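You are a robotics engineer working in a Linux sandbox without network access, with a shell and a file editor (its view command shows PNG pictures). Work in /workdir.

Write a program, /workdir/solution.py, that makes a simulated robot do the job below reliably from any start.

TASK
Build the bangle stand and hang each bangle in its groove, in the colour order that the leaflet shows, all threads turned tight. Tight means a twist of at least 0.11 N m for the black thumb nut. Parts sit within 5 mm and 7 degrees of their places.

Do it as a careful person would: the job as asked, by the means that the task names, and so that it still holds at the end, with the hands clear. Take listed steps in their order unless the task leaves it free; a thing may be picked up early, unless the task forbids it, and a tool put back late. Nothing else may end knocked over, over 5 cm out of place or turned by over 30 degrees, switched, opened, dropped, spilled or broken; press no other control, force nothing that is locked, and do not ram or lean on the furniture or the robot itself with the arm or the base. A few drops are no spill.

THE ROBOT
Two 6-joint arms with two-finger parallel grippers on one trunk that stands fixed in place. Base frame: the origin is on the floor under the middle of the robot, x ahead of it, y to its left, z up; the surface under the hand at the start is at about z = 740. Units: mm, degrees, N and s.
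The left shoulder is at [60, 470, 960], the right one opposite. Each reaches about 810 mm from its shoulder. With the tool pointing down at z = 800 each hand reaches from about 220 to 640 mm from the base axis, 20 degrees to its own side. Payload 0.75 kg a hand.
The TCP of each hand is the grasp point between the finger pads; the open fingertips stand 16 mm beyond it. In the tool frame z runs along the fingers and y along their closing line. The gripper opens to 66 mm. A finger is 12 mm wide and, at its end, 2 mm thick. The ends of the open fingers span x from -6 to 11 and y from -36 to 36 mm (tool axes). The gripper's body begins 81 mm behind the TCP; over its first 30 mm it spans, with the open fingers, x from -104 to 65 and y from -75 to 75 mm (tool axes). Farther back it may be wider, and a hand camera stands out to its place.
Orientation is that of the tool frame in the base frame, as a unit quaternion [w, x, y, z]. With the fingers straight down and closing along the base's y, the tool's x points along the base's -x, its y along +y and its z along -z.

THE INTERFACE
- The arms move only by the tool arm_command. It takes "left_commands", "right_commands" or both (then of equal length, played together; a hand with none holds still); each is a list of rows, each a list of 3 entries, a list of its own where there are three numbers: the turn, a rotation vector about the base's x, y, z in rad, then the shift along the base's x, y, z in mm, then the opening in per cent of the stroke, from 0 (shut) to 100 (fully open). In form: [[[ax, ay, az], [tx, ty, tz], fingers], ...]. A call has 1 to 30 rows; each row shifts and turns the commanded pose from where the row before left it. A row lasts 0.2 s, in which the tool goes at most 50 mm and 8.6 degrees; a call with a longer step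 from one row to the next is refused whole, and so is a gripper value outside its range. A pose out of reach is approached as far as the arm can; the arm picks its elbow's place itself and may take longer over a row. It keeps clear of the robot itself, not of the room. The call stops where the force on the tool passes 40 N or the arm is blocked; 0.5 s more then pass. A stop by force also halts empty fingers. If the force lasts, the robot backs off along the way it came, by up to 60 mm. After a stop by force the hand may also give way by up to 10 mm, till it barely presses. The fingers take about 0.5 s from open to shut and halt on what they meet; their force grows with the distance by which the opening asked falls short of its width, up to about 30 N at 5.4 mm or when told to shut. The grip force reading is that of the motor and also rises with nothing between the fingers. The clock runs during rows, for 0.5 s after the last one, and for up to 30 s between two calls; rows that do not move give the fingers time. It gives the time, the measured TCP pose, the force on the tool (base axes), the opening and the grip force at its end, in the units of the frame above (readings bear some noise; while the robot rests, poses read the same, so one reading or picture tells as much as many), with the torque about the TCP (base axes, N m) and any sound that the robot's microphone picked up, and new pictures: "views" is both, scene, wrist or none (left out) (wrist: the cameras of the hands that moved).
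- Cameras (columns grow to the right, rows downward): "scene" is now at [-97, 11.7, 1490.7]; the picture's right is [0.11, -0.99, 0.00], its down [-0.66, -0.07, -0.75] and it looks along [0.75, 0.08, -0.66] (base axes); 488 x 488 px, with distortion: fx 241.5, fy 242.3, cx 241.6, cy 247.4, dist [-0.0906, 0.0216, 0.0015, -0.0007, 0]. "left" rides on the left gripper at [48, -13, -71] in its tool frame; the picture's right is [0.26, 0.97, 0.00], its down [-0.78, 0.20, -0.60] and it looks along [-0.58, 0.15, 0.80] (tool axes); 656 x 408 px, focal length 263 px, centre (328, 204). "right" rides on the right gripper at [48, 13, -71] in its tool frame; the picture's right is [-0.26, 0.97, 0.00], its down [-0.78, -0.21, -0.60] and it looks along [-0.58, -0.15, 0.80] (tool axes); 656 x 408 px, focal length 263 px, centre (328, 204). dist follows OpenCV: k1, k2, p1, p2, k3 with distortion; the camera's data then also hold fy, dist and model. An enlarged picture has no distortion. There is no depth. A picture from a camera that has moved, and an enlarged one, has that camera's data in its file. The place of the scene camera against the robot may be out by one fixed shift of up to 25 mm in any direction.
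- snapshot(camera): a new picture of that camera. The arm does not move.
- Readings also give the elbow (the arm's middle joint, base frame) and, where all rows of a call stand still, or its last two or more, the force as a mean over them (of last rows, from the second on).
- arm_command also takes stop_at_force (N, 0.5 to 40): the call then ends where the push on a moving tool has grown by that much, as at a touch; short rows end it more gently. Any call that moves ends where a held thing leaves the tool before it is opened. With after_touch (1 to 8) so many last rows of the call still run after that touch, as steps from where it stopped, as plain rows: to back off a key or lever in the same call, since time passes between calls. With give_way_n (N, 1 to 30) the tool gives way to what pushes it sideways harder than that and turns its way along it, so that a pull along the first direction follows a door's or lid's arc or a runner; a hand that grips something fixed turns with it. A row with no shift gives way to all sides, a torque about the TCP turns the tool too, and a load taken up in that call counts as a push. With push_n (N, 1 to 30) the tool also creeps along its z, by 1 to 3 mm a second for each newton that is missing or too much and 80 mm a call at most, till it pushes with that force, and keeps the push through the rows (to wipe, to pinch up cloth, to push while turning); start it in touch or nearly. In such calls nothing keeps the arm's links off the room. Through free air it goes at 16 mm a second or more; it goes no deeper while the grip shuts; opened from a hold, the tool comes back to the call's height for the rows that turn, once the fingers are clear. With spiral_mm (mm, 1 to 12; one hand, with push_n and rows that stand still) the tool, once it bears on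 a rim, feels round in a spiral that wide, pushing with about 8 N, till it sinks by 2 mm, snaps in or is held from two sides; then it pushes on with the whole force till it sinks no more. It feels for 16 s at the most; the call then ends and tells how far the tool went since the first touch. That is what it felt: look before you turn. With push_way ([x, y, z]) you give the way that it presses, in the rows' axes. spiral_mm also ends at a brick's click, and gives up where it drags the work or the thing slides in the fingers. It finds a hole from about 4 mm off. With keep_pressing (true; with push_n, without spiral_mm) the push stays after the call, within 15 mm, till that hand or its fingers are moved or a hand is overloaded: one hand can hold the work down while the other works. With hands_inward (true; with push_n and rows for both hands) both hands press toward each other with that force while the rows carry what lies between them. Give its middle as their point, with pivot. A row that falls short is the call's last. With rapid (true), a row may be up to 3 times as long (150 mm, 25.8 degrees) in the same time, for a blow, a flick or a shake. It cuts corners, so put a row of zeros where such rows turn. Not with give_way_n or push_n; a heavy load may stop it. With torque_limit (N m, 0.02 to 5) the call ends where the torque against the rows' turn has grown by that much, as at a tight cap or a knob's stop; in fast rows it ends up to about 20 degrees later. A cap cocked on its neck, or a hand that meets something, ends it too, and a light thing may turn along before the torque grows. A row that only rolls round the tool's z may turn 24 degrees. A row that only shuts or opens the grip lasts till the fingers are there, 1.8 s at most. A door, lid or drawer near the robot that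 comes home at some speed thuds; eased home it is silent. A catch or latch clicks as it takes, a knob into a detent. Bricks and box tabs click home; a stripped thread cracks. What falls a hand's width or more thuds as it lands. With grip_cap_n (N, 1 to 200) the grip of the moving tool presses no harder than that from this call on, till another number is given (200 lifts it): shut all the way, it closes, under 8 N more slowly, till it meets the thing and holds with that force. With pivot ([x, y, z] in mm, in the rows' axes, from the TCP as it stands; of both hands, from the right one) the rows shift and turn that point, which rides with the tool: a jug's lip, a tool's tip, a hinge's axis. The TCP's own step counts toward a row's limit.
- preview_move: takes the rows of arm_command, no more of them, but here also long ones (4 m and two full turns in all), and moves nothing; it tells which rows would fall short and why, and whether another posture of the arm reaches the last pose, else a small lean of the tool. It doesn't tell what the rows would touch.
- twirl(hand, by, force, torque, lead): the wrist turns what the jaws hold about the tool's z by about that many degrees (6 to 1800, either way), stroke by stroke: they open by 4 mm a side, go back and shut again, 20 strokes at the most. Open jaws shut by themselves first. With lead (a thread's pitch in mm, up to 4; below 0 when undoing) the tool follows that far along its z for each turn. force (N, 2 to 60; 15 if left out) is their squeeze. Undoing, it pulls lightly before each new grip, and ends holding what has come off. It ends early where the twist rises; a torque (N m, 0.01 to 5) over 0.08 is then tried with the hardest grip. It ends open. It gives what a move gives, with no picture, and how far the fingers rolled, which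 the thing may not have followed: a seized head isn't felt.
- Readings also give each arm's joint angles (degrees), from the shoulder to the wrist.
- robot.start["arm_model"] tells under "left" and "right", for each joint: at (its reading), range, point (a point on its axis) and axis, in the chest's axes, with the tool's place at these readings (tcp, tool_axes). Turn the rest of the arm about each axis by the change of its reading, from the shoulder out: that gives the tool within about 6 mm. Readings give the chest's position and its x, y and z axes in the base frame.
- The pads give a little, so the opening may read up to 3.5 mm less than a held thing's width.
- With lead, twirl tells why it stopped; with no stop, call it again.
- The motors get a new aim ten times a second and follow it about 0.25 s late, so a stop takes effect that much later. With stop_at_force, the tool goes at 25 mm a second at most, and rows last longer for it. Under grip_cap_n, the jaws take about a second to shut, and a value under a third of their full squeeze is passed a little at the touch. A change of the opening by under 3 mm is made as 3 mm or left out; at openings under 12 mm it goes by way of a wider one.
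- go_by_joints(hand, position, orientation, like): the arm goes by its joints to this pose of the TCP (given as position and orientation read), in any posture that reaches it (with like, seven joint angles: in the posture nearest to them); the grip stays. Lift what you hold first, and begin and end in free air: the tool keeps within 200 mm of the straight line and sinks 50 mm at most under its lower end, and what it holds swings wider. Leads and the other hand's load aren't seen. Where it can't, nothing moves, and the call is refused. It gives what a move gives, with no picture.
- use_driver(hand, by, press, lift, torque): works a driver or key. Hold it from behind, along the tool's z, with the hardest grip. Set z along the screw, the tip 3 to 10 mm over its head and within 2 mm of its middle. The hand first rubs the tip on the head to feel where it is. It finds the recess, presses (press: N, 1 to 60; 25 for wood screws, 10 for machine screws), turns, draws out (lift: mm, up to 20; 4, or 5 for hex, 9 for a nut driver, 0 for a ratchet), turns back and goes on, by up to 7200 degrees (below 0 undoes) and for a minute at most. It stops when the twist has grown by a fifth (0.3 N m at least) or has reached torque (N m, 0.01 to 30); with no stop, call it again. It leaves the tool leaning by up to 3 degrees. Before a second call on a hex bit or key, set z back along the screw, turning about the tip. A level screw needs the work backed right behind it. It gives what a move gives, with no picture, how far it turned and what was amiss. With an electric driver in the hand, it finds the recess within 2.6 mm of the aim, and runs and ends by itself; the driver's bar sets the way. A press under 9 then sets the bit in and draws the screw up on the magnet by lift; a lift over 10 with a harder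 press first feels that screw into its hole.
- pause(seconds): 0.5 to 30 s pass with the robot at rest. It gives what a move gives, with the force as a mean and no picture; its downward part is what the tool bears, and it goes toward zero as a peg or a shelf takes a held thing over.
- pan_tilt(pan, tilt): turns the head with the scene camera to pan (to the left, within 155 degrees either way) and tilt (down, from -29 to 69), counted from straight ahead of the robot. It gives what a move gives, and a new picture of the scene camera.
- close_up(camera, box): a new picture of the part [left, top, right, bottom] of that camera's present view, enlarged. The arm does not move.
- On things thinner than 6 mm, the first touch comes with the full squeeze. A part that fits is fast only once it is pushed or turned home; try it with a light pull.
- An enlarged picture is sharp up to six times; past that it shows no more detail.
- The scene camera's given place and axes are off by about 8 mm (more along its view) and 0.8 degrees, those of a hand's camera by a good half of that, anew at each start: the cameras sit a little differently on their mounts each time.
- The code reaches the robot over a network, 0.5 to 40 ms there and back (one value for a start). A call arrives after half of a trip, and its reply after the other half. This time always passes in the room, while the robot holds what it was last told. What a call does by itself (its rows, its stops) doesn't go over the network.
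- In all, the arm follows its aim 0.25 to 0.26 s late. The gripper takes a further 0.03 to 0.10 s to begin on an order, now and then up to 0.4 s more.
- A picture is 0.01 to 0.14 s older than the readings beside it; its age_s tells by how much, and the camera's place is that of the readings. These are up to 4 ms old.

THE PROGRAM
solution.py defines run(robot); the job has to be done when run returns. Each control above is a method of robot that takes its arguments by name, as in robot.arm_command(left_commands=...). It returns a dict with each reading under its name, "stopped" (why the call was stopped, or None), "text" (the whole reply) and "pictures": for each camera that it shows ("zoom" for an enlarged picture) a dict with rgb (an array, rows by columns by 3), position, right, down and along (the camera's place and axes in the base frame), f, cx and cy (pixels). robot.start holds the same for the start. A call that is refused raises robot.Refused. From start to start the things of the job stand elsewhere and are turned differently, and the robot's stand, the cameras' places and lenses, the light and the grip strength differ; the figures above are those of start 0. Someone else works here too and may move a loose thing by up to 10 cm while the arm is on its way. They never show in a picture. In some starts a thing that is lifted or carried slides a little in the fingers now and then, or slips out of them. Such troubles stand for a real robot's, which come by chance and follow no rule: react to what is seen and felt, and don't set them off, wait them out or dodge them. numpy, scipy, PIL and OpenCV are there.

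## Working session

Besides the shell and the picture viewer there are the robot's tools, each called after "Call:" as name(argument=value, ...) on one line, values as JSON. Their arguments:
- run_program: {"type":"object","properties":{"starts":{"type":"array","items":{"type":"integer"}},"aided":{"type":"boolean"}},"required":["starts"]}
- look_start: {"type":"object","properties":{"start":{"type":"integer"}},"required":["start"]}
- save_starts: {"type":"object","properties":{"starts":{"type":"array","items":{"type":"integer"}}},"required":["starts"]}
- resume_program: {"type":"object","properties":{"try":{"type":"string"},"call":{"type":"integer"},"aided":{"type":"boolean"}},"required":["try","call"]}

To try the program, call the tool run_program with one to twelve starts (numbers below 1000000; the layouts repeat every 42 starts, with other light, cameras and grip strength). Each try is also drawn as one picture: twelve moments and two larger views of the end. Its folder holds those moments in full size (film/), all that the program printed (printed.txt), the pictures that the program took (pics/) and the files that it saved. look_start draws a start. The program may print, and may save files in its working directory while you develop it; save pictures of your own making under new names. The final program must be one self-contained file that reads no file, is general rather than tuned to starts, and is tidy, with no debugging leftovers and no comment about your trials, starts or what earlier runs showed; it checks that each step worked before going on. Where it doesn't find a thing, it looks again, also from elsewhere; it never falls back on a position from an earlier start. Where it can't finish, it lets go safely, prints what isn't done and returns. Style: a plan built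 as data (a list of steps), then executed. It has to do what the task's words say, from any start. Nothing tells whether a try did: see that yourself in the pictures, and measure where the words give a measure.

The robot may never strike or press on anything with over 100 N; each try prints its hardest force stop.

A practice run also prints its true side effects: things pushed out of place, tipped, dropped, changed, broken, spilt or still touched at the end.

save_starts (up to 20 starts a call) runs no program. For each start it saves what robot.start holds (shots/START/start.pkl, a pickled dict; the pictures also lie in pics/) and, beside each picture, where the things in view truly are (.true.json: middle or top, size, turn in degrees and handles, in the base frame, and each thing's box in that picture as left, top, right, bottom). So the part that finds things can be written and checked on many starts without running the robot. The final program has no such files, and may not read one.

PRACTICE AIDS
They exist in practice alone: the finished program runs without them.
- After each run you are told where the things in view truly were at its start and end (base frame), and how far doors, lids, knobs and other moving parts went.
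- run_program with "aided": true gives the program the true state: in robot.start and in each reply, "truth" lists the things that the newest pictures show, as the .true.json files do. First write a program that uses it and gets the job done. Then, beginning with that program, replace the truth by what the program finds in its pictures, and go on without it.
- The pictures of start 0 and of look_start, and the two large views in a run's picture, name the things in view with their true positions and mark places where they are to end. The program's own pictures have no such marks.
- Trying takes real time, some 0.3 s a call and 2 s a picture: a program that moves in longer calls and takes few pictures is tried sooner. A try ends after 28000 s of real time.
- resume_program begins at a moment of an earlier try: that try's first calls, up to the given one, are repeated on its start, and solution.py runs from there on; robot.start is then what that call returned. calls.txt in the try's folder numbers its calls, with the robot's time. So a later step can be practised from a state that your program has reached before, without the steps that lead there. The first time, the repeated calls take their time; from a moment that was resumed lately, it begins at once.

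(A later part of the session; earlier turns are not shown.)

```bash
cd /workdir; wc -l src/*; cat src/70_skills.py
```

```text
   133 src/10_geometry.py
    64 src/20_kinematics.py
   201 src/25_solids.py
   357 src/30_vision.py
   235 src/40_parts.py
   311 src/50_robot.py
   162 src/55_planning.py
   148 src/57_sliding.py
   315 src/60_bench.py
   533 src/70_skills.py
    53 src/80_plan.py
  2512 total


# ------------------------------------------------------------ getting ready

def clear_view(bench):
    for arm in bench.arms:
        arm.follow(paced(arm, [arm.q, arm.joints_for(PARK[arm.hand])])).go()


def level_head(bench):
    """Find the foot, and correct the head's height and tilt so that the foot lies level on the table."""
    seen = bench.search_foot(spread([1, 1, 4], 20)).pose
    upright = turn_about(bench.head.pose[:3, 3], np.cross(seen[:3, 2], EZ))
    correction = shift(z=FOOT_TOP - (upright @ seen)[2, 3]) @ upright
    bench.head.pose, seen = correction @ bench.head.pose, correction @ seen
    bench.foot.pose, bench.foot.place = level(seen[:3, 3], yaw_of(seen[:3, 0])), "foot"


def find_tray(bench, overview, side):
    """A tray's pose, from its dark floor and then its wooden rim."""
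    _, rough = find_rectangle(overview, is_darker, TRAY_HALF, 200, 25, shift(470, 300 * side, TRAY_FLOOR),
                              (150, 110), 4.0, range(-24, 25, 6))
    view = bench.look(bench.head, square(rough[:3, 3], 150, 60), 20)
    _, pose = find_rectangle(view, is_wood, TRAY_HALF, 6, 6, level(rough[:3, 3]), 60, 2.0, range(-24, 25, 2))
    score, pose = find_rectangle(view, is_wood, TRAY_HALF, 5, 5, pose, 6, 1.5, np.arange(-1.5, 2, 0.5))
    if score < 0.1:
        raise Trouble("a tray is not in sight")
    # Rolls may hide the left tray's near rim, and its post holder hides the far one.
    options = [pose @ shift(x=x) for x in range(-40, 41, 2)]
    return options[likeness(view, FULL_HOLDER, options).argmax()] if side > 0 else pose


def find_leaflet(overview, tray):
    """The leaflet stands behind a tray: its lower edge is a dark line, and its print is busy."""
    _, pose = find_line(overview, shift(tray[0, 3] + 240, tray[1, 3] + 40, TABLE), (110, 150), range(-12, 26), dark_line)
    colour, valid = overview.plan(pose @ turned(y=-75) @ shift(x=140), (110, 400), 4.0)
    busy = (np.abs(np.diff(colour.mean(-1), axis=1)).clip(0, 8) * valid[:, 1:]).mean(1)
    return pose @ shift(y=4 * np.convolve(busy, np.ones(100), "same").argmax() - 400)


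def fill_slots(bench, parts, slots):
    """Tell which of these parts stands in which slot of a holder."""
    view = bench.look(bench.head, np.vstack([put(slot, part.shape.corners) for slot in slots for part in parts]), 15)
    scores = np.array([likeness(view, part.shape, slots, bench.things()) for part in parts])
    for row, column in zip(*linear_sum_assignment(-scores)):
        parts[row].pose = slots[column]
    for part in parts:
        guess = Guess(part.shape, part.pose, spread(2, [2, 2, 1])).fit([view], bench.things(part), (6, 3, 2))
        part.pose = guess.pose if guess.share > 0.2 else None


def survey(bench):
    overview = bench.look(bench.head, WORK_AREA, 0)
    left, right = (find_tray(bench, overview, side) for side in (1, -1))
    _, bench.edge = find_line(overview, shift((left + right)[0, 3] / 2 - 220, 0, TABLE), (80, 300), range(-4, 5), brightening)
    bench.fixtures = [(TRAY, left), (POST_HOLDER, left), (TRAY, right), (RACK, right), (SIGN_HOLDER, right),
                      (LEAFLET, find_leaflet(overview, right))]
    trays = {"post": left, "roll": left, "bangle": right, "nut": right, "sign": right}
    bench.parts = [bench.foot] + [Part(place.part, trays[place.part.split()[-1]][:3, 3]) for place in PLACES.values()]
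    for family, slots in (("post", POST_SLOTS), ("bangle", RACK_SLOTS), ("sign", SIGN_SLOTS)):
        fill_slots(bench, [part for part in bench.parts if part.name.endswith(family)],
                   [trays[family] @ slot for slot in slots])
    for part in bench.parts:
        if part.pose is None:
            bench.find(part, bench.head, part.seen, 230)


def calibration_poses(bench, arm):
    """Poses in which a hand's camera sees the foot, with the joints as different as may be."""
    space, toward = bench.space(arm), yaw_of(bench.foot.pose[:3, 3] - arm.shoulder)
    for swing, tilt, height in ((0, 0, 1010), (-65, 12, 960), (-50, -22, 930), (0, 30, 900),
                                (55, -20, 960), (70, 20, 990), (20, -10, 900), (-25, 35, 1000),
                                (30, 35, 950), (-35, 25, 880), (10, 20, 1060)):
        pose = tool_pose([0, 0, height], toward + swing, tilt)
        eye, sight = put(pose, arm.mount[:3, 3]), pose[:3, :3] @ unit([-0.33, 0, 1])
        pose[:2, 3] = (bench.foot.pose[:3, 3] - eye - sight * (FOOT_TOP - eye[2]) / sight[2])[:2]
        for nearer in range(0, 200, 10):
            option = shift(*-nearer * heading(toward)) @ pose
            q = arm.joints_for(option)
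            if arm.allows(q, 8) and min(space.gap(*body) for body in moving_bodies(arm, q)) >= ROOMY:
                yield option
                break


def calibrate(bench, hand):
    """Learn where an arm and its camera truly are, from views of its fingers and of the foot."""
    arm = next(arm for arm in bench.arms if arm.hand == hand)
    for number, pose in enumerate(islice(calibration_poses(bench, arm), 7)):
        bench.travel(arm, pose, 40.0)
        if number == 0:
            arm.sight_fingers()
        bench.locate_foot()
        arm.sight(FOOT, bench.foot.pose, bench.things(bench.foot))
    bench.park(arm)
    if sum(q is not None for q, *_ in arm.sights) < 4:
        raise Trouble(f"the {hand} camera does not see the foot")


def reach_in(arm, tool, grasp, force=FULL_GRIP):
    """Close in on a grasp from the standoff, and shut the jaws on it."""
    for back, step in ((13, 15), (0, 5)):
        pose = tool @ shift(z=-back)
        arm.line(pose, step).go().settle(pose, within=1.3, turn_within=1.5, tries=3)
        if apart(arm.pose, pose)[0] > 7:
            let_go(arm, grasp.opening)
            raise Trouble(f"something is in the way of the {arm.hand} hand")
    width = arm.grip(force)
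    if not -min(2.5, 0.7 * grasp.width) < width - grasp.width < (3 if grasp.lean is IDENTITY else 7):
        let_go(arm, grasp.opening)
        raise Trouble(f"the {arm.hand} hand closed to {width:.0f} mm instead of {grasp.width:.0f}")


def let_go(arm, opening, back=STANDOFF):
    """Take all strain off, open the jaws and draw back."""
    arm.load = None
    arm.relax().jaws(opening).go(free=False)
    poses = [arm.pose @ shift(z=-share * back) for share in (1, 0.7, 0.4)]
    arm.line(next((pose for pose in poses if arm.allows(arm.joints_for(pose))), arm.pose), 10).go()


def slide_foot(bench, arm, grasp, path):
    """Pull the foot along a path. It trails the soft arm, so each pull is reckoned from where it has got to."""
    bench.park(bench.other(arm))
    arm.opening = grasp.opening
    bench.travel(arm, bench.foot.pose @ grasp.pose @ shift(z=-STANDOFF))
    planned = bench.foot.pose
    bench.locate_foot()
    guess = Guess(FOOT, bench.foot.pose, spread(1, 3)).fit([arm.look()], bench.things(bench.foot))
    if guess.share < 0.4 or apart(planned, guess.pose)[0] > 8:
        raise Trouble("the foot is no longer where it was")
    reach_in(arm, guess.pose @ grasp.pose, grasp)
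    hold, lead = inv(bench.foot.pose) @ arm.pose, bench.foot.pose
    for goal in path[1:-1:2] + 5 * path[-1:]:
        before, lead, grip = lead, goal @ inv(bench.foot.pose) @ lead, inv(arm.pose) @ bench.foot.pose
        count = int(max(np.divide(apart(before, lead), (10, 5)))) + 1
        joints = [arm.joints_for(blend(before, lead, (i + 1) / count) @ hold) for i in range(count)]
        if not all(arm.allows(q) for q in joints) or not near(lead, goal, 50, 25):
            break
        trailing = arm.follow(joints).go(free=False).pose @ grip
        bench.locate_foot(level(np.r_[trailing[:2, 3], FOOT_TOP], yaw_of(trailing[:3, 0])))
        if near(bench.foot.pose, path[-1], 4, 2):
            break
    let_go(arm, grasp.opening)


def bring_foot(bench):
    """Slide and turn the foot to where both arms can work over it."""
    for part in bench.parts:
        if part.pose is None:
            bench.seek(part)
    for done in range(6):
        bench.locate_foot()
        floor = FootMap(bench)
        for arm, grasp, region, goal in floor.strokes(0.7 * done ** 2):
            tool = bench.foot.pose @ grasp.pose
            if tightness(Space(bench.things(bench.foot)), arm, [tool, tool @ shift(z=-STANDOFF)], grasp.opening) < np.inf:
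                slide_foot(bench, arm, grasp, floor.path(region, goal))
                break
        else:
            return


# ---------------------------------------------------------------- assembly

def pick_visit(bench, arm, part, pose):
    way = part.kind.lift * EZ if part.kind.gates or not part.place else 8 * EZ
    return Visit(Space(bench.things(part)), arm, pose, way, part.kind.symmetries, part.kind.grasps, taking=True)


def place_visit(bench, arm, part, name, grasps):
    end, start = put(target := bench.target(name), way_in(name))
    return Visit(Space(bench.things(part)), arm, frame(target[:3, :3], end), start - end,
                 part.kind.symmetries, grasps, tilt=0 if part.kind.gates else 30)


def direct_choice(bench, part, pose, name):
    """The best way to take a part at a pose and bring it to a place without letting go."""
    return min((choose(pick_visit(bench, arm, part, pose), place_visit(bench, arm, part, name, part.kind.grasps))
                for arm in bench.arms), key=first)


def stepping_stones(bench, name):
    """Free places of the same sort, where a post or a roll can be taken anew by either hand."""
    return [other for other, place in PLACES.items()
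            if other != name and other.endswith(name.split()[-1]) and other.endswith(("post", "roll"))
            and bench.mounted(place.parent) and not bench.mounted(other)]


def best_move(bench, part, name):
    """The cost of bringing a part to its place, and the grasp and the place to begin with."""
    choice = direct_choice(bench, part, part.pose, name)
    moves = [(choice.cost, part, choice, name)]
    for stone in stepping_stones(bench, name) if choice.cost > 8 else ():
        choice = direct_choice(bench, part, part.pose, stone)
        if choice.arm:
            onward = direct_choice(bench, part, bench.target(stone) @ shift(z=part.kind.stop), name)
            moves.append((choice.cost + onward.cost + 2, part, choice, stone))
    return min(moves, key=first)


def free_rests(bench, part):
    """Poses in which a part can be put down with room around it, those nearest to the stand first."""
    space, trays = Space(bench.things(part)), [pose[1, 3] for shape, pose in bench.fixtures if shape is TRAY]
    spots = [np.array([bench.edge[0, 3] + x, y, 0])
             for x in range(45, 330, 40) for y in np.arange(min(trays) - 170, max(trays) + 100, 40)]
    spots = [spot + bench.ground(spot) * EZ for spot in spots if bench.ground(spot) < FOOT_TOP and spot[1] > WALL_Y + 90]
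    spots.sort(key=lambda spot: norm((spot - bench.foot.pose[:3, 3])[:2] * [2, 1]))
    for (rest, yaws), spot in product(part.kind.rests, spots):
        steady = np.ptp(put(rest, part.shape.corners)[:, 2]) < 40
        for yaw in range(0, int(yaws[-1]) + 1, 60) if steady else ():
            pose = level(spot, yaw) @ shift(*-put(rest, part.shape.middle)[:2]) @ rest
            corners = put(pose, part.shape.corners)
            if (corners[:, 0].min() > bench.edge[0, 3] + 15 and space.gap(part.shape, shift(z=14) @ pose) > 13
                    and all(bench.ground(corner) == spot[2] for corner in corners[::5])):
                yield pose


def take(bench, part, choice):
    """Pick a part up. Returns False, with the part untouched, if from close by it lies otherwise than it seemed."""
    arm, grasp = choice.arm, choice.grasp
    bench.watch(bench.other(arm))
    planned = part.pose @ choice.symmetries[0]
    part.pose, arm.opening = planned, grasp.opening
    bench.travel(arm, planned @ grasp.pose @ grasp.lean @ shift(z=-STANDOFF))
    part.pose = seen = bench.sight_part(arm, part)
    if not near(seen, planned, 14, 20):
        return False
    tool, lift = seen @ grasp.pose @ grasp.lean, part.kind.lift if part.kind.gates or not part.place else 8
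    try:
        reach_in(arm, tool, grasp, FULL_GRIP if grasp.lean is IDENTITY else 8)
    except Trouble:
        if not part.place:
            part.lose(seen[:3, 3])
        raise
    arm.load, arm.held, arm.grasp = part, inv(grasp.pose), grasp
    if apart(arm.line(shift(z=lift) @ tool, 10).go(free=False).pose, shift(z=lift) @ tool)[0] > 11:
        arm.line(tool, 10).go(free=False)
        let_go(arm, grasp.opening)
        raise Trouble(f"the {part.name} does not come free")
    part.place = None
    if arm.squeeze != FULL_GRIP:
        arm.grip()
    return True


def put_down(bench, arm, pose=None):
    """Set the held part down: at a pose, or wherever there is room, or else where it came from."""
    part, grasp = arm.load, arm.grasp._replace(pose=inv(arm.held))
    for pose in chain(free_rests(bench, part), [part.pose]) if pose is None else [pose]:
        choice = choose(Visit(bench.space(arm), arm, shift(z=1) @ pose, 30 * EZ, part.kind.symmetries, [grasp]), effort=60)
        if choice.arm:
            tool = pose @ choice.symmetries[0] @ grasp.pose
            bench.travel(arm, shift(z=30) @ tool)
            arm.line(shift(z=6) @ tool, 8).go().settle(shift(z=6) @ tool, within=2, turn_within=2, tries=2)
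            arm.push(tool, -2 * EZ, tool[:3, 3])
            part.pose = pose
            return let_go(arm, grasp.opening)
    raise Trouble(f"there is no room to put the {part.name} down")


def detour(bench, parts, name):
    """Put a part down in a pose from which it can go to its place; failing that, in another way than it lies."""
    options = []
    for part in parts:
        picks = [pick for arm in bench.arms if choose(pick := pick_visit(bench, arm, part, part.pose)).arm]
        goals = [place_visit(bench, arm, part, goal, part.kind.grasps)
                 for goal in [name] + stepping_stones(bench, name) for arm in bench.arms]
        for pose in free_rests(bench, part) if picks else ():
            rests = [Visit(pick.space, pick.arm, shift(z=1) @ pose, 30 * EZ, pick.symmetries, pick.grasps) for pick in picks]
            choice = min((choose(pick, rest, effort=100) for pick, rest in zip(picks, rests)), key=first)
            if choice.arm:
                again = {arm: pick_visit(bench, arm, part, pose) for arm in bench.arms}
                onward = min(choose(again[goal.arm], goal, effort=150).cost for goal in goals)
                changed = apart(likest(part.kind, pose, part.pose), part.pose)[1] > 40
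                options.append((choice.cost + min(onward, 50 if changed else 100), part, choice, pose))
                if onward < 7 or sum(option[0] < 50 for option in options) > 12:
                    break
    if not options:
        raise Trouble(f"the {parts[0].name} cannot be taken where it lies")
    _, part, choice, pose = min(options, key=first)
    if take(bench, part, choice):
        put_down(bench, choice.arm, pose)


def fetch(bench, name):
    """Have a part for a place in a hand, and return that arm."""
    for _ in range(8):
        holder = next((arm for arm in bench.arms if arm.load), None)
        if holder:
            return holder
        finished = list(takewhile(name.__ne__, PLACES))
        parts = [part for part in bench.parts if part.name == PLACES[name].part and part.place not in finished]
        for part in parts:
            if part.pose is None:
                bench.seek(part)
        parts = [part for part in parts if part.place == name] or [part for part in parts if part.pose is not None]
        if not parts:
            raise Trouble(f"the {PLACES[name].part} is nowhere to be seen")
        _, part, choice, goal = min((best_move(bench, part, name) for part in parts), key=first)
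        if not choice.arm:
            detour(bench, parts, name)
        elif take(bench, part, choice) and goal != name:
            seat(bench, choice.arm, goal)
    raise Trouble(f"there is no way to bring the {PLACES[name].part} to its place")


class Fitting:
    """A held part on its way into a place. Points are given in the place's frame, for the part's origin."""

    def __init__(self, bench, arm, name):
        self.bench, self.arm, self.name, self.kind = bench, arm, name, arm.load.kind
        self.end, self.start = way_in(name)
        self.symmetry = inv(likest(self.kind, arm.pose @ arm.held, bench.target(name))) @ arm.pose @ arm.held

    def tool(self, point):
        return self.bench.target(self.name) @ shift(*point) @ self.symmetry @ inv(self.arm.held)

    def where(self):
        return put(inv(self.bench.target(self.name)), (self.arm.pose @ self.arm.held)[:3, 3])

    def measure(self):
        self.bench.measure_load(self.arm, self.name)

    def settle(self, point, **options):
        tip = point + EZ * self.kind.shape.corners[:, 2].min() * bool(self.kind.gates)
        return self.arm.settle(self.tool(point), put(self.bench.target(self.name), tip), **options)

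    def under_way(self):
        """Whether the part is between the start of its way and the end, or on its roll."""
        way, here = self.start - self.end, self.where() - self.end
        along = here @ unit(way)
        upright = apart(self.symmetry, inv(self.bench.target(self.name)) @ self.arm.pose @ self.arm.held)[1] < 10
        return upright and -25 < along < norm(way) - 10 and norm(here - along * unit(way)) < 15

    def approach(self):
        """Bring the part to the start of its way in, and see how it sits in the hand there."""
        self.bench.locate_foot()
        if self.under_way():
            return self.measure()
        for _ in range(3):
            grasp = self.arm.grasp._replace(pose=inv(self.arm.held))
            choice = choose(place_visit(self.bench, self.arm, self.arm.load, self.name, [grasp]))
            if not choice.arm:
                put_down(self.bench, self.arm)
                raise Trouble("the part cannot be brought to its place as it is held")
            self.symmetry = choice.symmetries[0]
            planned = self.tool(self.start)
            self.bench.travel(self.arm, planned)
            self.bench.watch(self.bench.other(self.arm))
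            self.bench.locate_foot()
            self.measure()
            if near(self.tool(self.start), planned, 12, 7):
                return

    def enter(self, gate):
        """Line the part up just over a gate and ease it in; if it lands on the rim, try a little to the side."""
        for offset in [0 * EX] * 2 + [0.9 * heading(yaw) for yaw in (0, 180, 90, 270)]:
            self.arm.line(self.tool((gate + 4) * EZ), 6).go()
            self.settle((gate + 3) * EZ, within=1.2, weights=(1, 1, 0.6), tries=3)
            self.measure()
            self.settle(offset + (gate + 1.5) * EZ, within=0.5, turn_within=1.0, weights=(1, 1, 0.35))
            self.settle(offset + (gate - 5) * EZ, within=0.6, turn_within=1.5, weights=(1, 1, 0.4), tries=4, free=False)
            if self.where()[2] < gate - 3:
                return
        trouble = Trouble(f"the {self.arm.load.name} does not go in")
        if self.kind.flip is not None and gate == self.kind.gates[0]:     # it may be held the wrong way up
            self.arm.line(self.tool(self.start), 6).go()
            put_down(self.bench, self.arm)
        raise trouble

    def insert(self):
        for gate in self.kind.gates:
            if self.where()[2] > gate - 4:
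                self.enter(gate)
        for force, rock, enough in ((4, 0 * EX, 2), (9, 1.5 * EX, 2.5), (9, -1.5 * EX, 3),
                                    (12, 1.5 * EY, 3.5), (12, -1.5 * EY, 4)):
            tip = self.bench.target(self.name)[:3, 3]
            self.arm.line(self.tool(self.end), 4).go(free=False)
            self.arm.push(turn_about(tip, rad(rock)) @ self.tool(self.end), -force * EZ, tip)
            self.measure()
            if self.where()[2] < self.end[2] + enough:
                return
            if self.where()[2] > self.kind.gates[-1] - 2:
                break
        raise Trouble(f"the {self.arm.load.name} does not go home")

    def thread(self):
        """Pass a bangle over its roll, clear of it, and lower it into the groove."""
        if not self.under_way():
            self.arm.line(self.tool(self.start), 10).go()
            self.settle(self.start, within=2.0, turn_within=2.5, tries=3)
        self.arm.line(self.tool(self.end), 10).go()
        self.measure()
        self.settle(self.end - 3 * EZ, within=1.5, turn_within=1.5, tries=3)
        self.settle(5.5 * EZ, within=1.2, turn_within=1.5, tries=3, free=False)


def mount(bench, name):
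    if PLACES[name].part != "nut" or not bench.mounted(name):
        seat(bench, fetch(bench, name), name)


def seat(bench, arm, name):
    """Put the held part in a place, let go, and see that it sits there."""
    part, fitting = arm.load, Fitting(bench, arm, name)
    fitting.approach()
    fitting.insert() if part.kind.gates else fitting.thread()
    part.pose, part.place = bench.target(name) @ shift(z=part.kind.stop), name
    let_go(arm, arm.grasp.opening)
    bench.inspect(arm, name)
    if part.kind.stop:
        if not on_stud(bench, name):
            raise Trouble(f"the {name} has not stayed on its stud")
        return
    distance, angle = bench.misfit(name)
    if distance > 4.2 or angle > 5.5:
        raise Trouble(f"the {name} sits {distance:.1f} mm and {angle:.1f} degrees from its place")


def on_stud(bench, name):
    """Whether a nut is on its stud. There the thread has caught it, so that it cannot be lifted off."""
    nut = bench.mounted(name)
    if norm(put(inv(bench.target(name)), nut.pose[:3, 3])[:2]) > 9:
        nut.place = None
    return nut.place == name


NUT_OPENING, NUT_DEPTH = 35, 3.5
TIGHT = 0.12     # N m, a little over what a nut needs


def turning_range(bench, nut):
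    """The arm, the slant and the range of yaws with which a nut is best turned."""
    space, options = Space(bench.things(nut)), [(np.inf,)]
    for tilt, arm in product(sorted(range(-24, 25, 6), key=abs), bench.arms):
        if (tilt / 9) ** 2 > min(options, key=first)[0]:
            break
        yaws = yaw_of(nut.pose[:3, 3] - arm.shoulder) + np.arange(150, -151, -15)
        tools = np.array([[pinch(nut.pose[:3, 3], yaw, tilt, NUT_DEPTH) @ shift(z=z) for z in (6, -24)] for yaw in yaws])
        costs = reach_cost(arm, tools[:, 0, :3, 3] - (HAND + 6) * tools[:, 0, :3, 2])
        costs = np.array([cost if cost == np.inf else cost + tightness(space, arm, pair @ shift(z=-3), NUT_OPENING)
                          for cost, pair in zip(costs, tools)])
        runs, count = ndimage.label(costs < np.inf)
        for run in range(1, count + 1):
            if (runs == run).sum() > 3:
                span = np.ptp(yaws[runs == run])
                options.append((400 / span + (tilt / 9) ** 2 + 0.3 * costs[runs == run].mean(), arm, tilt, yaws[runs == run]))
    if len(options) == 1:
        raise Trouble("no arm can turn the nut")
    _, arm, tilt, yaws = min(options, key=first)
    return arm, tilt, np.linspace(yaws[0], yaws[-1], int(np.ptp(yaws) / 19) + 2)


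def stroke(arm, tools, **options):
    """Turn a nut through tool poses, and come back with open jaws.

    Returns the share of the way that was made, which is 0 if the nut was missed, and whether its twist ended it.
    """
    if apart(arm.pose, tools[0])[0] > 8:
        arm.line(tools[0], 6).go()
    arm.settle(tools[0], within=1.5, turn_within=2.0, tries=3)
    joints, resisted = [arm.joints_for(tool) for tool in tools], False
    if not all(arm.allows(q) for q in joints):
        raise Trouble("the nut is out of reach")
    try:
        arm.jaws(0).follow(joints[1:], rapid=True).go(free=False, rapid=True, **options)
    except Stopped as stop:
        resisted = "torque" in str(stop)
    made, held = norm(joints - arm.q, axis=1).argmin(), arm.width > 15
    arm.relax().jaws(NUT_OPENING).follow(joints[:max(made, 1)][::-1], rapid=True).go(rapid=True)
    return held * made / (len(joints) - 1), held and resisted


def tighten(bench, name):
    """Run a nut down in strokes till it resists, turn on till the fingers slip on it, and try its twist again."""
    mount(bench, name)
    nut = bench.mounted(name)
    arm, tilt, yaws = turning_range(bench, nut)
    bench.watch(bench.other(arm))
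    arm.opening = NUT_OPENING
    bench.travel(arm, pinch(nut.pose[:3, 3], yaws[0], tilt, NUT_DEPTH) @ shift(z=-24))
    turns, forced, tight = np.inf, False, False
    for _ in range(int(THREAD * 360 / np.ptp(yaws)) + 8):
        if turns > 2:
            bench.locate_foot()
            drift, turns = bench.inspect(arm, name), 0.0
            left = put(inv(bench.target(name)), nut.pose[:3, 3])[2]
            if tight and left < 1:
                return let_go(arm, NUT_OPENING, 30)
            if tight or not on_stud(bench, name):
                break
            # The post wobbles in its hole, so the hand aims at the middle of that play.
            seat = put(drift, np.r_[put(bench.foot.pose, on_foot(name)[:3, 3])[:2], bench.target(name)[2, 3]])
        heights = np.clip(left - turns - (yaws[0] - yaws) / 360, 0, STUD)
        tools = [pinch(seat + height * EZ, yaw, tilt, NUT_DEPTH) for height, yaw in zip(heights, yaws)]
        share, resisted = stroke(arm, tools, torque_limit=TIGHT)
        tight, forced = forced and resisted and share * np.ptp(yaws) < 65, resisted
        if forced and not tight:
            stroke(arm, tools[:3])
        turns += np.inf if tight or not share and not resisted else share * np.ptp(yaws) / 360
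    let_go(arm, NUT_OPENING, 30)
    raise Trouble(f"the {name} does not run down tight")


def review(bench):
    """Look over the bangles once more, and hang anew any that has left its groove."""
    for name, place in PLACES.items():
        if not KINDS[place.part].gates:
            if bench.mounted(name):
                for arm in bench.arms:
                    bench.watch(arm)
                bench.inspect(bench.arm_near(bench.target(name)[:3, 3]), name)
            if not bench.mounted(name) or max(np.divide(bench.misfit(name), (4.5, 6.5))) > 1:
                mount(bench, name)


def rest_hands(bench):
    for arm in bench.arms:
        if arm.load:
            put_down(bench, arm)
    bench.park(*bench.arms)


def recover(bench):
    """After trouble: note what has been dropped, and take empty hands away from whatever they are at."""
    for arm in bench.arms:
        arm.cancel()
        arm.failures.append(arm.goal)
        if arm.load and not arm.holds():
            arm.load.lose((arm.pose @ arm.held)[:3, 3])
            arm.load = None
        if not arm.load and bench.fixtures and bench.space(arm).gap(*arm.bodies()[0]) < 8:
            let_go(arm, max(arm.opening, arm.width + 12))
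```

```bash
cd /workdir; cat src/60_bench.py src/80_plan.py
```

```text
# --------------------------------------------------------------- the bench

ON_TABLE = spread([0.02, 0.02, 4], [8, 8, 0.05])
LOOSE = spread([3, 3, 5], [4, 4, 3])
PLAY = {"foot": spread([0.02, 0.02, 0.5], [1, 1, 0.05]), "post": spread(1.5, 0.6), "roll": spread(2, 2)}
OWN_SLACK, WATCHER_SLACK, HEAD_SLACK = spread(0.4, 1.3), spread(0.3, 1.0), spread(0.15, 0.7)
SURE, LIKELY, POSSIBLE = 1.28, 1.15, 0.75      # scores of a find: its likeness and the share of its outline, added
WORK_AREA = np.array([[x, y, TABLE] for x in (200, 850) for y in (-560, 560)])


def square(centre, half, height=0.0):
    return centre + np.array(list(product((-half, half), (-half, half), (0, height))))


def is_darker(colour):
    light = colour.min(-1)
    return light < 0.6 * np.percentile(light, 80)


def brightening(grey):
    rise = np.log((np.roll(grey, -2, 1) + 10) / (np.roll(grey, 2, 1) + 10))
    return rise * (np.roll(grey, -3, 1) > 0.6 * np.percentile(grey, 80))


def dark_line(grey):
    return 1 - grey / np.maximum(np.minimum(np.roll(grey, 2, 1), np.roll(grey, -2, 1)), 30)


class Part:
    """A part of the job. pose is None while it is lost, and seen is where it last was; place is where it is mounted."""

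    def __init__(self, name, seen):
        self.name, self.kind, self.shape = name, KINDS[name], KINDS[name].shape
        self.pose, self.seen, self.place = None, seen, None

    def lose(self, seen):
        self.pose, self.seen, self.place = None, seen, None


class Bench:
    """The robot, and what it knows of the things on the table."""

    def __init__(self, robot):
        self.head, self.arms = Head(robot), []
        self.arms += [Arm(robot, hand, self.arms) for hand in SIDE]
        self.foot = Part("foot", WORK_AREA.mean(0))
        self.parts, self.fixtures, self.edge, self.watchers = [self.foot], [], None, set()

    def other(self, arm):
        return next(other for other in self.arms if other is not arm)

    def arm_near(self, point):
        return min(self.arms, key=lambda arm: norm(arm.shoulder - point))

    def mounted(self, name):
        return next((part for part in self.parts if part.place == name), None)

    def target(self, name):
        return self.mounted(PLACES[name].parent).pose @ PLACES[name].offset

    def things(self, *without):
        without += tuple(arm.load for arm in self.arms)
        return self.fixtures + [(part.shape, part.pose) for part in self.parts
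                                if part.pose is not None and part not in without]

    def ground(self, point):
        """The height of what there is to lie on at a point."""
        for shape, pose in self.things():
            if shape in (TRAY, FOOT) and (np.abs(put(inv(pose), point)[:2]) < shape.corners[2, :2]).all():
                return pose[2, 3]
        return TABLE

    # Getting about

    def space(self, arm, *without):
        return Space(self.things(*without) + self.other(arm).bodies())

    def travel(self, arm, pose, margin=20.0):
        """Go to a pose by a clear way. If the other arm is in that way, it is parked first."""
        arm.goal, end, other = pose, arm.joints_for(pose), self.other(arm)
        if not arm.allows(end):
            raise Trouble(f"the {arm.hand} arm cannot reach {pose[:3, 3].round()}")
        roomy = min(Space(other.bodies()).gap(*body, False) for body in moving_bodies(arm, end)) > 35
        path = route(self.space(arm), arm, end, margin) if roomy or pose is PARK[arm.hand] else None
        if path is None and pose is not PARK[arm.hand]:
            self.park(other)
            path = route(self.space(arm), arm, end, margin)
        if path is None:
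            raise Trouble(f"the {arm.hand} arm has no clear way to {pose[:3, 3].round()}")
        self.watchers.discard(arm)
        arm.follow(path).go()

    def viewpoint(self, arm, target, options):
        """The first pose that is open to an arm, of those from which its camera sees a target below its fingers."""
        space = self.space(arm)
        for azimuth, elevation, distance in options:
            pose = tool_pose([0, 0, 0], azimuth + 180, 74 - elevation)
            eye = target + distance * (np.cos(rad(elevation)) * heading(azimuth) + np.sin(rad(elevation)) * EZ)
            pose[:3, 3] = eye - put(pose, arm.mount[:3, 3])
            q = arm.joints_for(pose)
            if arm.allows(q, 6) and min(space.gap(*body) for body in moving_bodies(arm, q)) > 30:
                return pose
        raise Trouble(f"the {arm.hand} camera has nowhere to look from")

    def watch(self, arm):
        """Set an idle arm's camera where it sees the stand from the side, under the other hand."""
        if arm in self.watchers:
            return
        side, along = -SIDE[arm.hand], yaw_of(self.foot.pose[:3, 0])

        def cost(option):
            azimuth, elevation, distance = option
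            blocked = max(0, 28 - abs(wrap(2 * (azimuth - along))) / 2)
            return abs(side * azimuth - 105) / 20 + blocked / 5 + abs(elevation - 30) / 8 + abs(distance - 420) / 60

        options = sorted(product(side * np.arange(75, 146, 10), (30, 38, 46), (350, 390, 420, 460)), key=cost)
        arm.opening = FULL_OPENING
        self.travel(arm, self.viewpoint(arm, put(self.foot.pose, [16, 0, 80]), options))
        self.locate_foot()
        arm.sight(FOOT, self.foot.pose, self.things(self.foot) + self.other(arm).bodies())
        self.watchers.add(arm)

    def park(self, *arms):
        for arm in arms:
            if apart(arm.pose, PARK[arm.hand])[0] > 40:
                self.travel(arm, PARK[arm.hand])

    # Looking

    def look(self, camera, points, margin=25.0, slack=EXACT):
        view = camera.look(points, margin)
        view.slack = slack
        for arm in self.arms:
            for shape, pose in arm.bodies() if arm is not camera else []:
                view.cover(shape, pose, 1.5)
        return view

    def views(self, arm, points, margin):
        """Views from a working arm's own camera, the head and the other arm, if that is watching."""
        cameras = [(arm, OWN_SLACK), (self.head, HEAD_SLACK)]
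        cameras += [(watcher, WATCHER_SLACK) for watcher in self.watchers if watcher is not arm]
        return [self.look(camera, points, margin, slack) for camera, slack in cameras]

    def search_foot(self, doubt):
        """A fit of the foot from scratch, with its holes and its slot where the picture is dark."""
        middle = shift(500 if self.edge is None else self.edge[0, 3] + 270, 0, FOOT_TOP - 6)
        score, rough = find_rectangle(self.look(self.head, WORK_AREA, 0), is_wood, FOOT_HALF + 2, 200, 24,
                                      middle, (220, 300), 4.0, range(0, 180, 4))
        view, others = self.look(self.head, put(rough, FOOT.corners), 30), self.things(self.foot)
        pose = Guess(FOOT, shift(z=6) @ rough, doubt).fit([view], others, (24, 12, 6)).pose
        marks = [[x, 0, 0] for x in HOLE_X.values()] + [[SLOT_X, y, 0] for y in (-24, 0, 24)]
        pose = min((pose, pose @ turned(z=180)), key=lambda p: sample(view.image, view.project(put(p, marks))).mean())
        guess = Guess(FOOT, pose, doubt).fit([view], others, (8, 4, 3, 3))
        if score < 0.3 or guess.share < 0.55:
            raise Trouble("the foot is not in sight")
        return guess

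    def locate_foot(self, expected=None):
        """Look whether the foot is where it should be, else search for it. What is mounted on it goes along."""
        expected = self.foot.pose if expected is None else expected
        view, others = self.look(self.head, put(expected, FOOT.corners), 20), self.things(self.foot)
        if view.shows(view.project(put(expected, FOOT.points))).mean() < 0.3:
            return
        starts = [expected @ level([x, y, 0], yaw) for yaw, x, y in product((0, -7, 7), (0, -14, 14), (0, -14, 14))]
        guess = best_fit((Guess(FOOT_FACE, start, ON_TABLE).fit([view], others, (reach, 5, 2))
                          for start in starts for reach in (6, 14)), 0.85)
        if guess.share < 0.45:
            guess = self.search_foot(ON_TABLE)
        motion = level(guess.pose[:3, 3] * [1, 1, 0] + FOOT_TOP * EZ, yaw_of(guess.pose[:3, 0])) @ inv(self.foot.pose)
        if not near(motion @ self.foot.pose, self.foot.pose, 0.8, 0.4):
            for part in self.parts:
                if part.place:
                    part.pose = motion @ part.pose

    def identify(self, part, view, spot, reach, starts=()):
        """The score and the pose of the best fit of a part in a view, lying within reach of a spot."""
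        others, kind, shape, guesses = self.things(part), part.kind, part.shape, []

        def best_with(poses):
            fits = (Guess(shape, pose, LOOSE).fit([view], others, (8, 4, 2)) for pose in poses)
            guesses.extend(guess for guess in fits if guess.count > 12 and self.vacant(part, guess.pose))
            if not guesses:
                return 0.0, None
            poses, counts = [guess.pose for guess in guesses], np.array([guess.count for guess in guesses])
            scores = likeness(view, shape, poses, others) + [guess.share for guess in guesses]
            best = (scores + 0.3 * counts / counts.max() + [hollowness(view, shape, pose) for pose in poses]).argmax()
            return scores[best], poses[best]

        centre = np.r_[spot[:2], self.ground(spot)]
        starts = list(starts) + [pose for _, pose in search(view, shape, kind.rests, centre, reach, others)]
        score, pose = best_with(starts + [pose @ kind.flip for pose in starts if kind.flip is not None])
        if pose is None or shape.radius > 20:
            return score, pose
        # A small part's outline is much the same however it lies, so each way is tried where it shows.
        rests = [(shift(*-put(rest, shape.middle)) @ rest, put(rest, shape.middle)[2], yaws) for rest, yaws in kind.rests]
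        return best_with(level(view.onto(put(pose, shape.middle), centre[2] + height), yaw) @ rest
                         for rest, height, yaws in rests for yaw in yaws)

    def vacant(self, part, pose):
        """Whether a loose part at this pose would have its middle clear of all other things."""
        middle = put(pose, [part.shape.middle])
        return bool(part.place) or all(shape.gap(put(inv(place), middle)) > 1 for shape, place in self.things(part))

    def find(self, part, camera, centre, reach):
        """Search a square of the table for a part, with a closer look at whatever may be it."""
        centre, best, spots = np.r_[centre[:2], (TABLE + TRAY_FLOOR) / 2], (LIKELY, None), []
        view = self.look(camera, square(centre, reach, 30), 10)
        for _, rough in search(view, part.shape, part.kind.rests, centre, reach, self.things(part), 6):
            spot = put(rough, part.shape.middle)
            if best[0] < SURE and self.vacant(part, rough) and all(norm(spot - seen) > 12 for seen in spots):
                close = self.look(camera, put(rough, part.shape.corners), 25)
                best = max(best, self.identify(part, close, spot, 20), key=first)
                spots.append(spot)
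        part.pose = best[1]
        return part.pose is not None

    def find_from_above(self, part, centre):
        arm, target = self.arm_near(centre), np.r_[centre[:2], TABLE]
        azimuths = yaw_of(arm.shoulder - centre) + np.array([0, -30, 30])
        with suppress(Trouble):
            self.travel(arm, self.viewpoint(arm, target, product(azimuths, (75, 65, 55, 45), (330, 400))))
            if self.find(part, arm, centre, 140):
                return True
        self.park(arm)
        return False

    def seek(self, part):
        """Find a lost part, with the head and with the hands' cameras: near where it was, then all over."""
        self.park(*self.arms)
        self.locate_foot()
        tiles = [np.array([self.edge[0, 3] + x, y, TABLE]) for x in (130, 380) for y in (-390, -130, 130, 390)]
        tiles.sort(key=lambda tile: norm(tile - part.seen))
        for spots in ([part.seen], tiles):
            if (any(self.find(part, self.head, spot, 150) for spot in spots)
                    or any(self.find_from_above(part, spot) for spot in spots[:4])):
                return

    def sight_part(self, arm, part):
        """Where an arm's own camera sees a part that it is about to take."""
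        middle = put(part.pose, part.shape.middle)
        view = self.look(arm, put(part.pose, part.shape.corners), 18)
        starts = [shift(*view.pose[:3, :2] @ offset) @ part.pose for offset in product((0, -3.5, 3.5), repeat=2)]
        guess = best_fit((Guess(part.shape, start, LOOSE).fit([view], self.things(part), (10, 6, 3, 2))
                          for start in starts), 0.75)
        if guess.share > 0.5 and (part.kind.flip is None or part.place):
            return guess.pose
        score, pose = self.identify(part, view, middle, 25, [guess.pose])
        if pose is None or score < POSSIBLE and guess.share < 0.5:
            part.lose(middle)
            raise Trouble(f"the {part.name} is no longer where it was")
        return likest(part.kind, pose, part.pose)

    def measure(self, arm, part, pose, name, doubt):
        """Fit a part near a place, together with what carries that place, in all cameras at once.

        Returns its guess, and the motion that takes true places to those of the arm's own camera.
        """
        support, middle = self.mounted(PLACES[name].parent), put(pose, part.shape.middle)
        entry = put(self.target(name), part.shape.corners[part.shape.corners[:, 2].argmin()] * EZ)
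        views, outcomes = self.views(arm, np.vstack([put(pose, part.shape.corners), square(entry, 16, 20)]), 14), {}

        def fit(x, z):
            guess = Guess(part.shape, pose, doubt, middle, shift(*arm.pose[:3, :3] @ [x, 0, z]))
            base = Guess(support.shape, support.pose, PLAY[support.name.split()[-1]])
            reaches = (8, 8, 4, 2) if x or z else (16, 16, 8, 4, 2)
            outcomes[guess] = base, match([guess, base], views, self.things(part, support), reaches)[0]
            return guess

        guess = best_fit(starmap(fit, product((0, -3.5, 3.5), repeat=2)), 0.55)
        base, drift = outcomes[guess]
        if base.share > 0.3:
            support.pose = base.pose
        return guess, drift

    def measure_load(self, arm, name):
        guess, _ = self.measure(arm, arm.load, arm.pose @ arm.held, name, spread(2.5, 2.5))
        if guess.share < 0.4:
            view = self.look(arm, put(guess.start, guess.shape.corners), 25)
            wide = Guess(guess.shape, guess.start, spread(10, 6), arm.pose[:3, 3]).fit([view], (), (30, 20, 10, 5, 3))
            again, _ = self.measure(arm, arm.load, wide.pose, name, spread(2.5, 2.5))
            guess = again if again.share > 1.15 * guess.share else guess
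        if guess.share < 0.25:
            raise Trouble(f"the {arm.load.name} is not seen in the {arm.hand} hand")
        arm.held = inv(arm.pose) @ guess.pose

    def misfit(self, name):
        """How far the part in a place is from it, in mm and degrees."""
        part, target = self.mounted(name), self.target(name)
        return apart(likest(part.kind, part.pose, target), target)

    def glimpse(self, arm, part):
        """Whether a part shows near where it should be, when looked at from close by."""
        middle = put(part.pose, part.shape.middle)
        azimuths = yaw_of(arm.shoulder - middle) + np.array([0, -35, 35, -70, 70])
        self.travel(arm, self.viewpoint(arm, middle, product(azimuths, (55, 40, 70), (200, 260, 330))))
        view = self.look(arm, put(part.pose, part.shape.corners), 30)
        guesses = [Guess(part.shape, part.pose @ shift(y=y), spread(5, 5)).fit([view], self.things(part), (14, 8, 4, 2))
                   for y in part.shape.radius * np.array([0, -0.3, 0.3, -0.6, 0.6])]
        best = max(guesses, key=lambda guess: guess.count)
        part.pose = best.pose if best.share > 0.4 else part.pose
        return best.share > 0.4

    def inspect(self, arm, name):
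        """Measure the part in a place anew. Returns the motion from true places to those of the arm's camera."""
        part = self.mounted(name)
        guess, drift = self.measure(arm, part, part.pose, name, spread(3, 3))
        if guess.share < 0.3 and not self.glimpse(arm, part):
            part.lose(part.pose[:3, 3])
            raise Trouble(f"the {part.name} is not in its place")
        if guess.share < 0.3:
            return IDENTITY
        part.pose = likest(part.kind, guess.pose, self.target(name))
        return drift


# ---------------------------------------------------------------- the plan

# needs names the place that has to be filled before a step can begin. Without a vital step, nothing more can be done.
Step = namedtuple("Step", "title action arguments needs vital", defaults=((), None, False))
ATTEMPTS = 6


def steps_for(name):
    yield Step(f"put the {name} in its place", mount, (name,), PLACES[name].parent)
    if PLACES[name].part == "nut":
        yield Step(f"turn the {name} tight", tighten, (name,), name)


PLAN = [
    Step("take the hands out of the view", clear_view, vital=True),
    Step("find the foot", level_head, vital=True),
    Step("find the parts", survey, vital=True),
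    *[Step(f"calibrate the {hand} arm", calibrate, (hand,), vital=True) for hand in SIDE],
    Step("set the foot where both arms reach it", bring_foot),
    *[step for name in PLACES for step in steps_for(name)],
    Step("check the stand", review),
]
HANDS_AWAY = Step("take the hands away", rest_hands)


def carry_out(bench, step, refused):
    """Try a step till it has worked. Returns whether it has."""
    for attempt in range(ATTEMPTS):
        try:
            if attempt or step is HANDS_AWAY:
                recover(bench)
            for arm in bench.arms if not attempt else ():
                arm.failures.clear()
            step.action(bench, *step.arguments)
            return True
        except (Trouble, refused) as trouble:
            print(f"Trying to {step.title}: {trouble}")
    return False


def run(robot):
    bench, undone, able = Bench(robot), [], True
    for step in PLAN:
        if not able or step.needs and not bench.mounted(step.needs):
            undone.append(step)
        elif not carry_out(bench, step, robot.Refused):
            undone.append(step)
            able = not step.vital and carry_out(bench, HANDS_AWAY, robot.Refused)
    if not carry_out(bench, HANDS_AWAY, robot.Refused):
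        undone.append(HANDS_AWAY)
    print("Not done: " + "; ".join(step.title for step in undone) if undone else "The stand is built and the bangles hang.")
```

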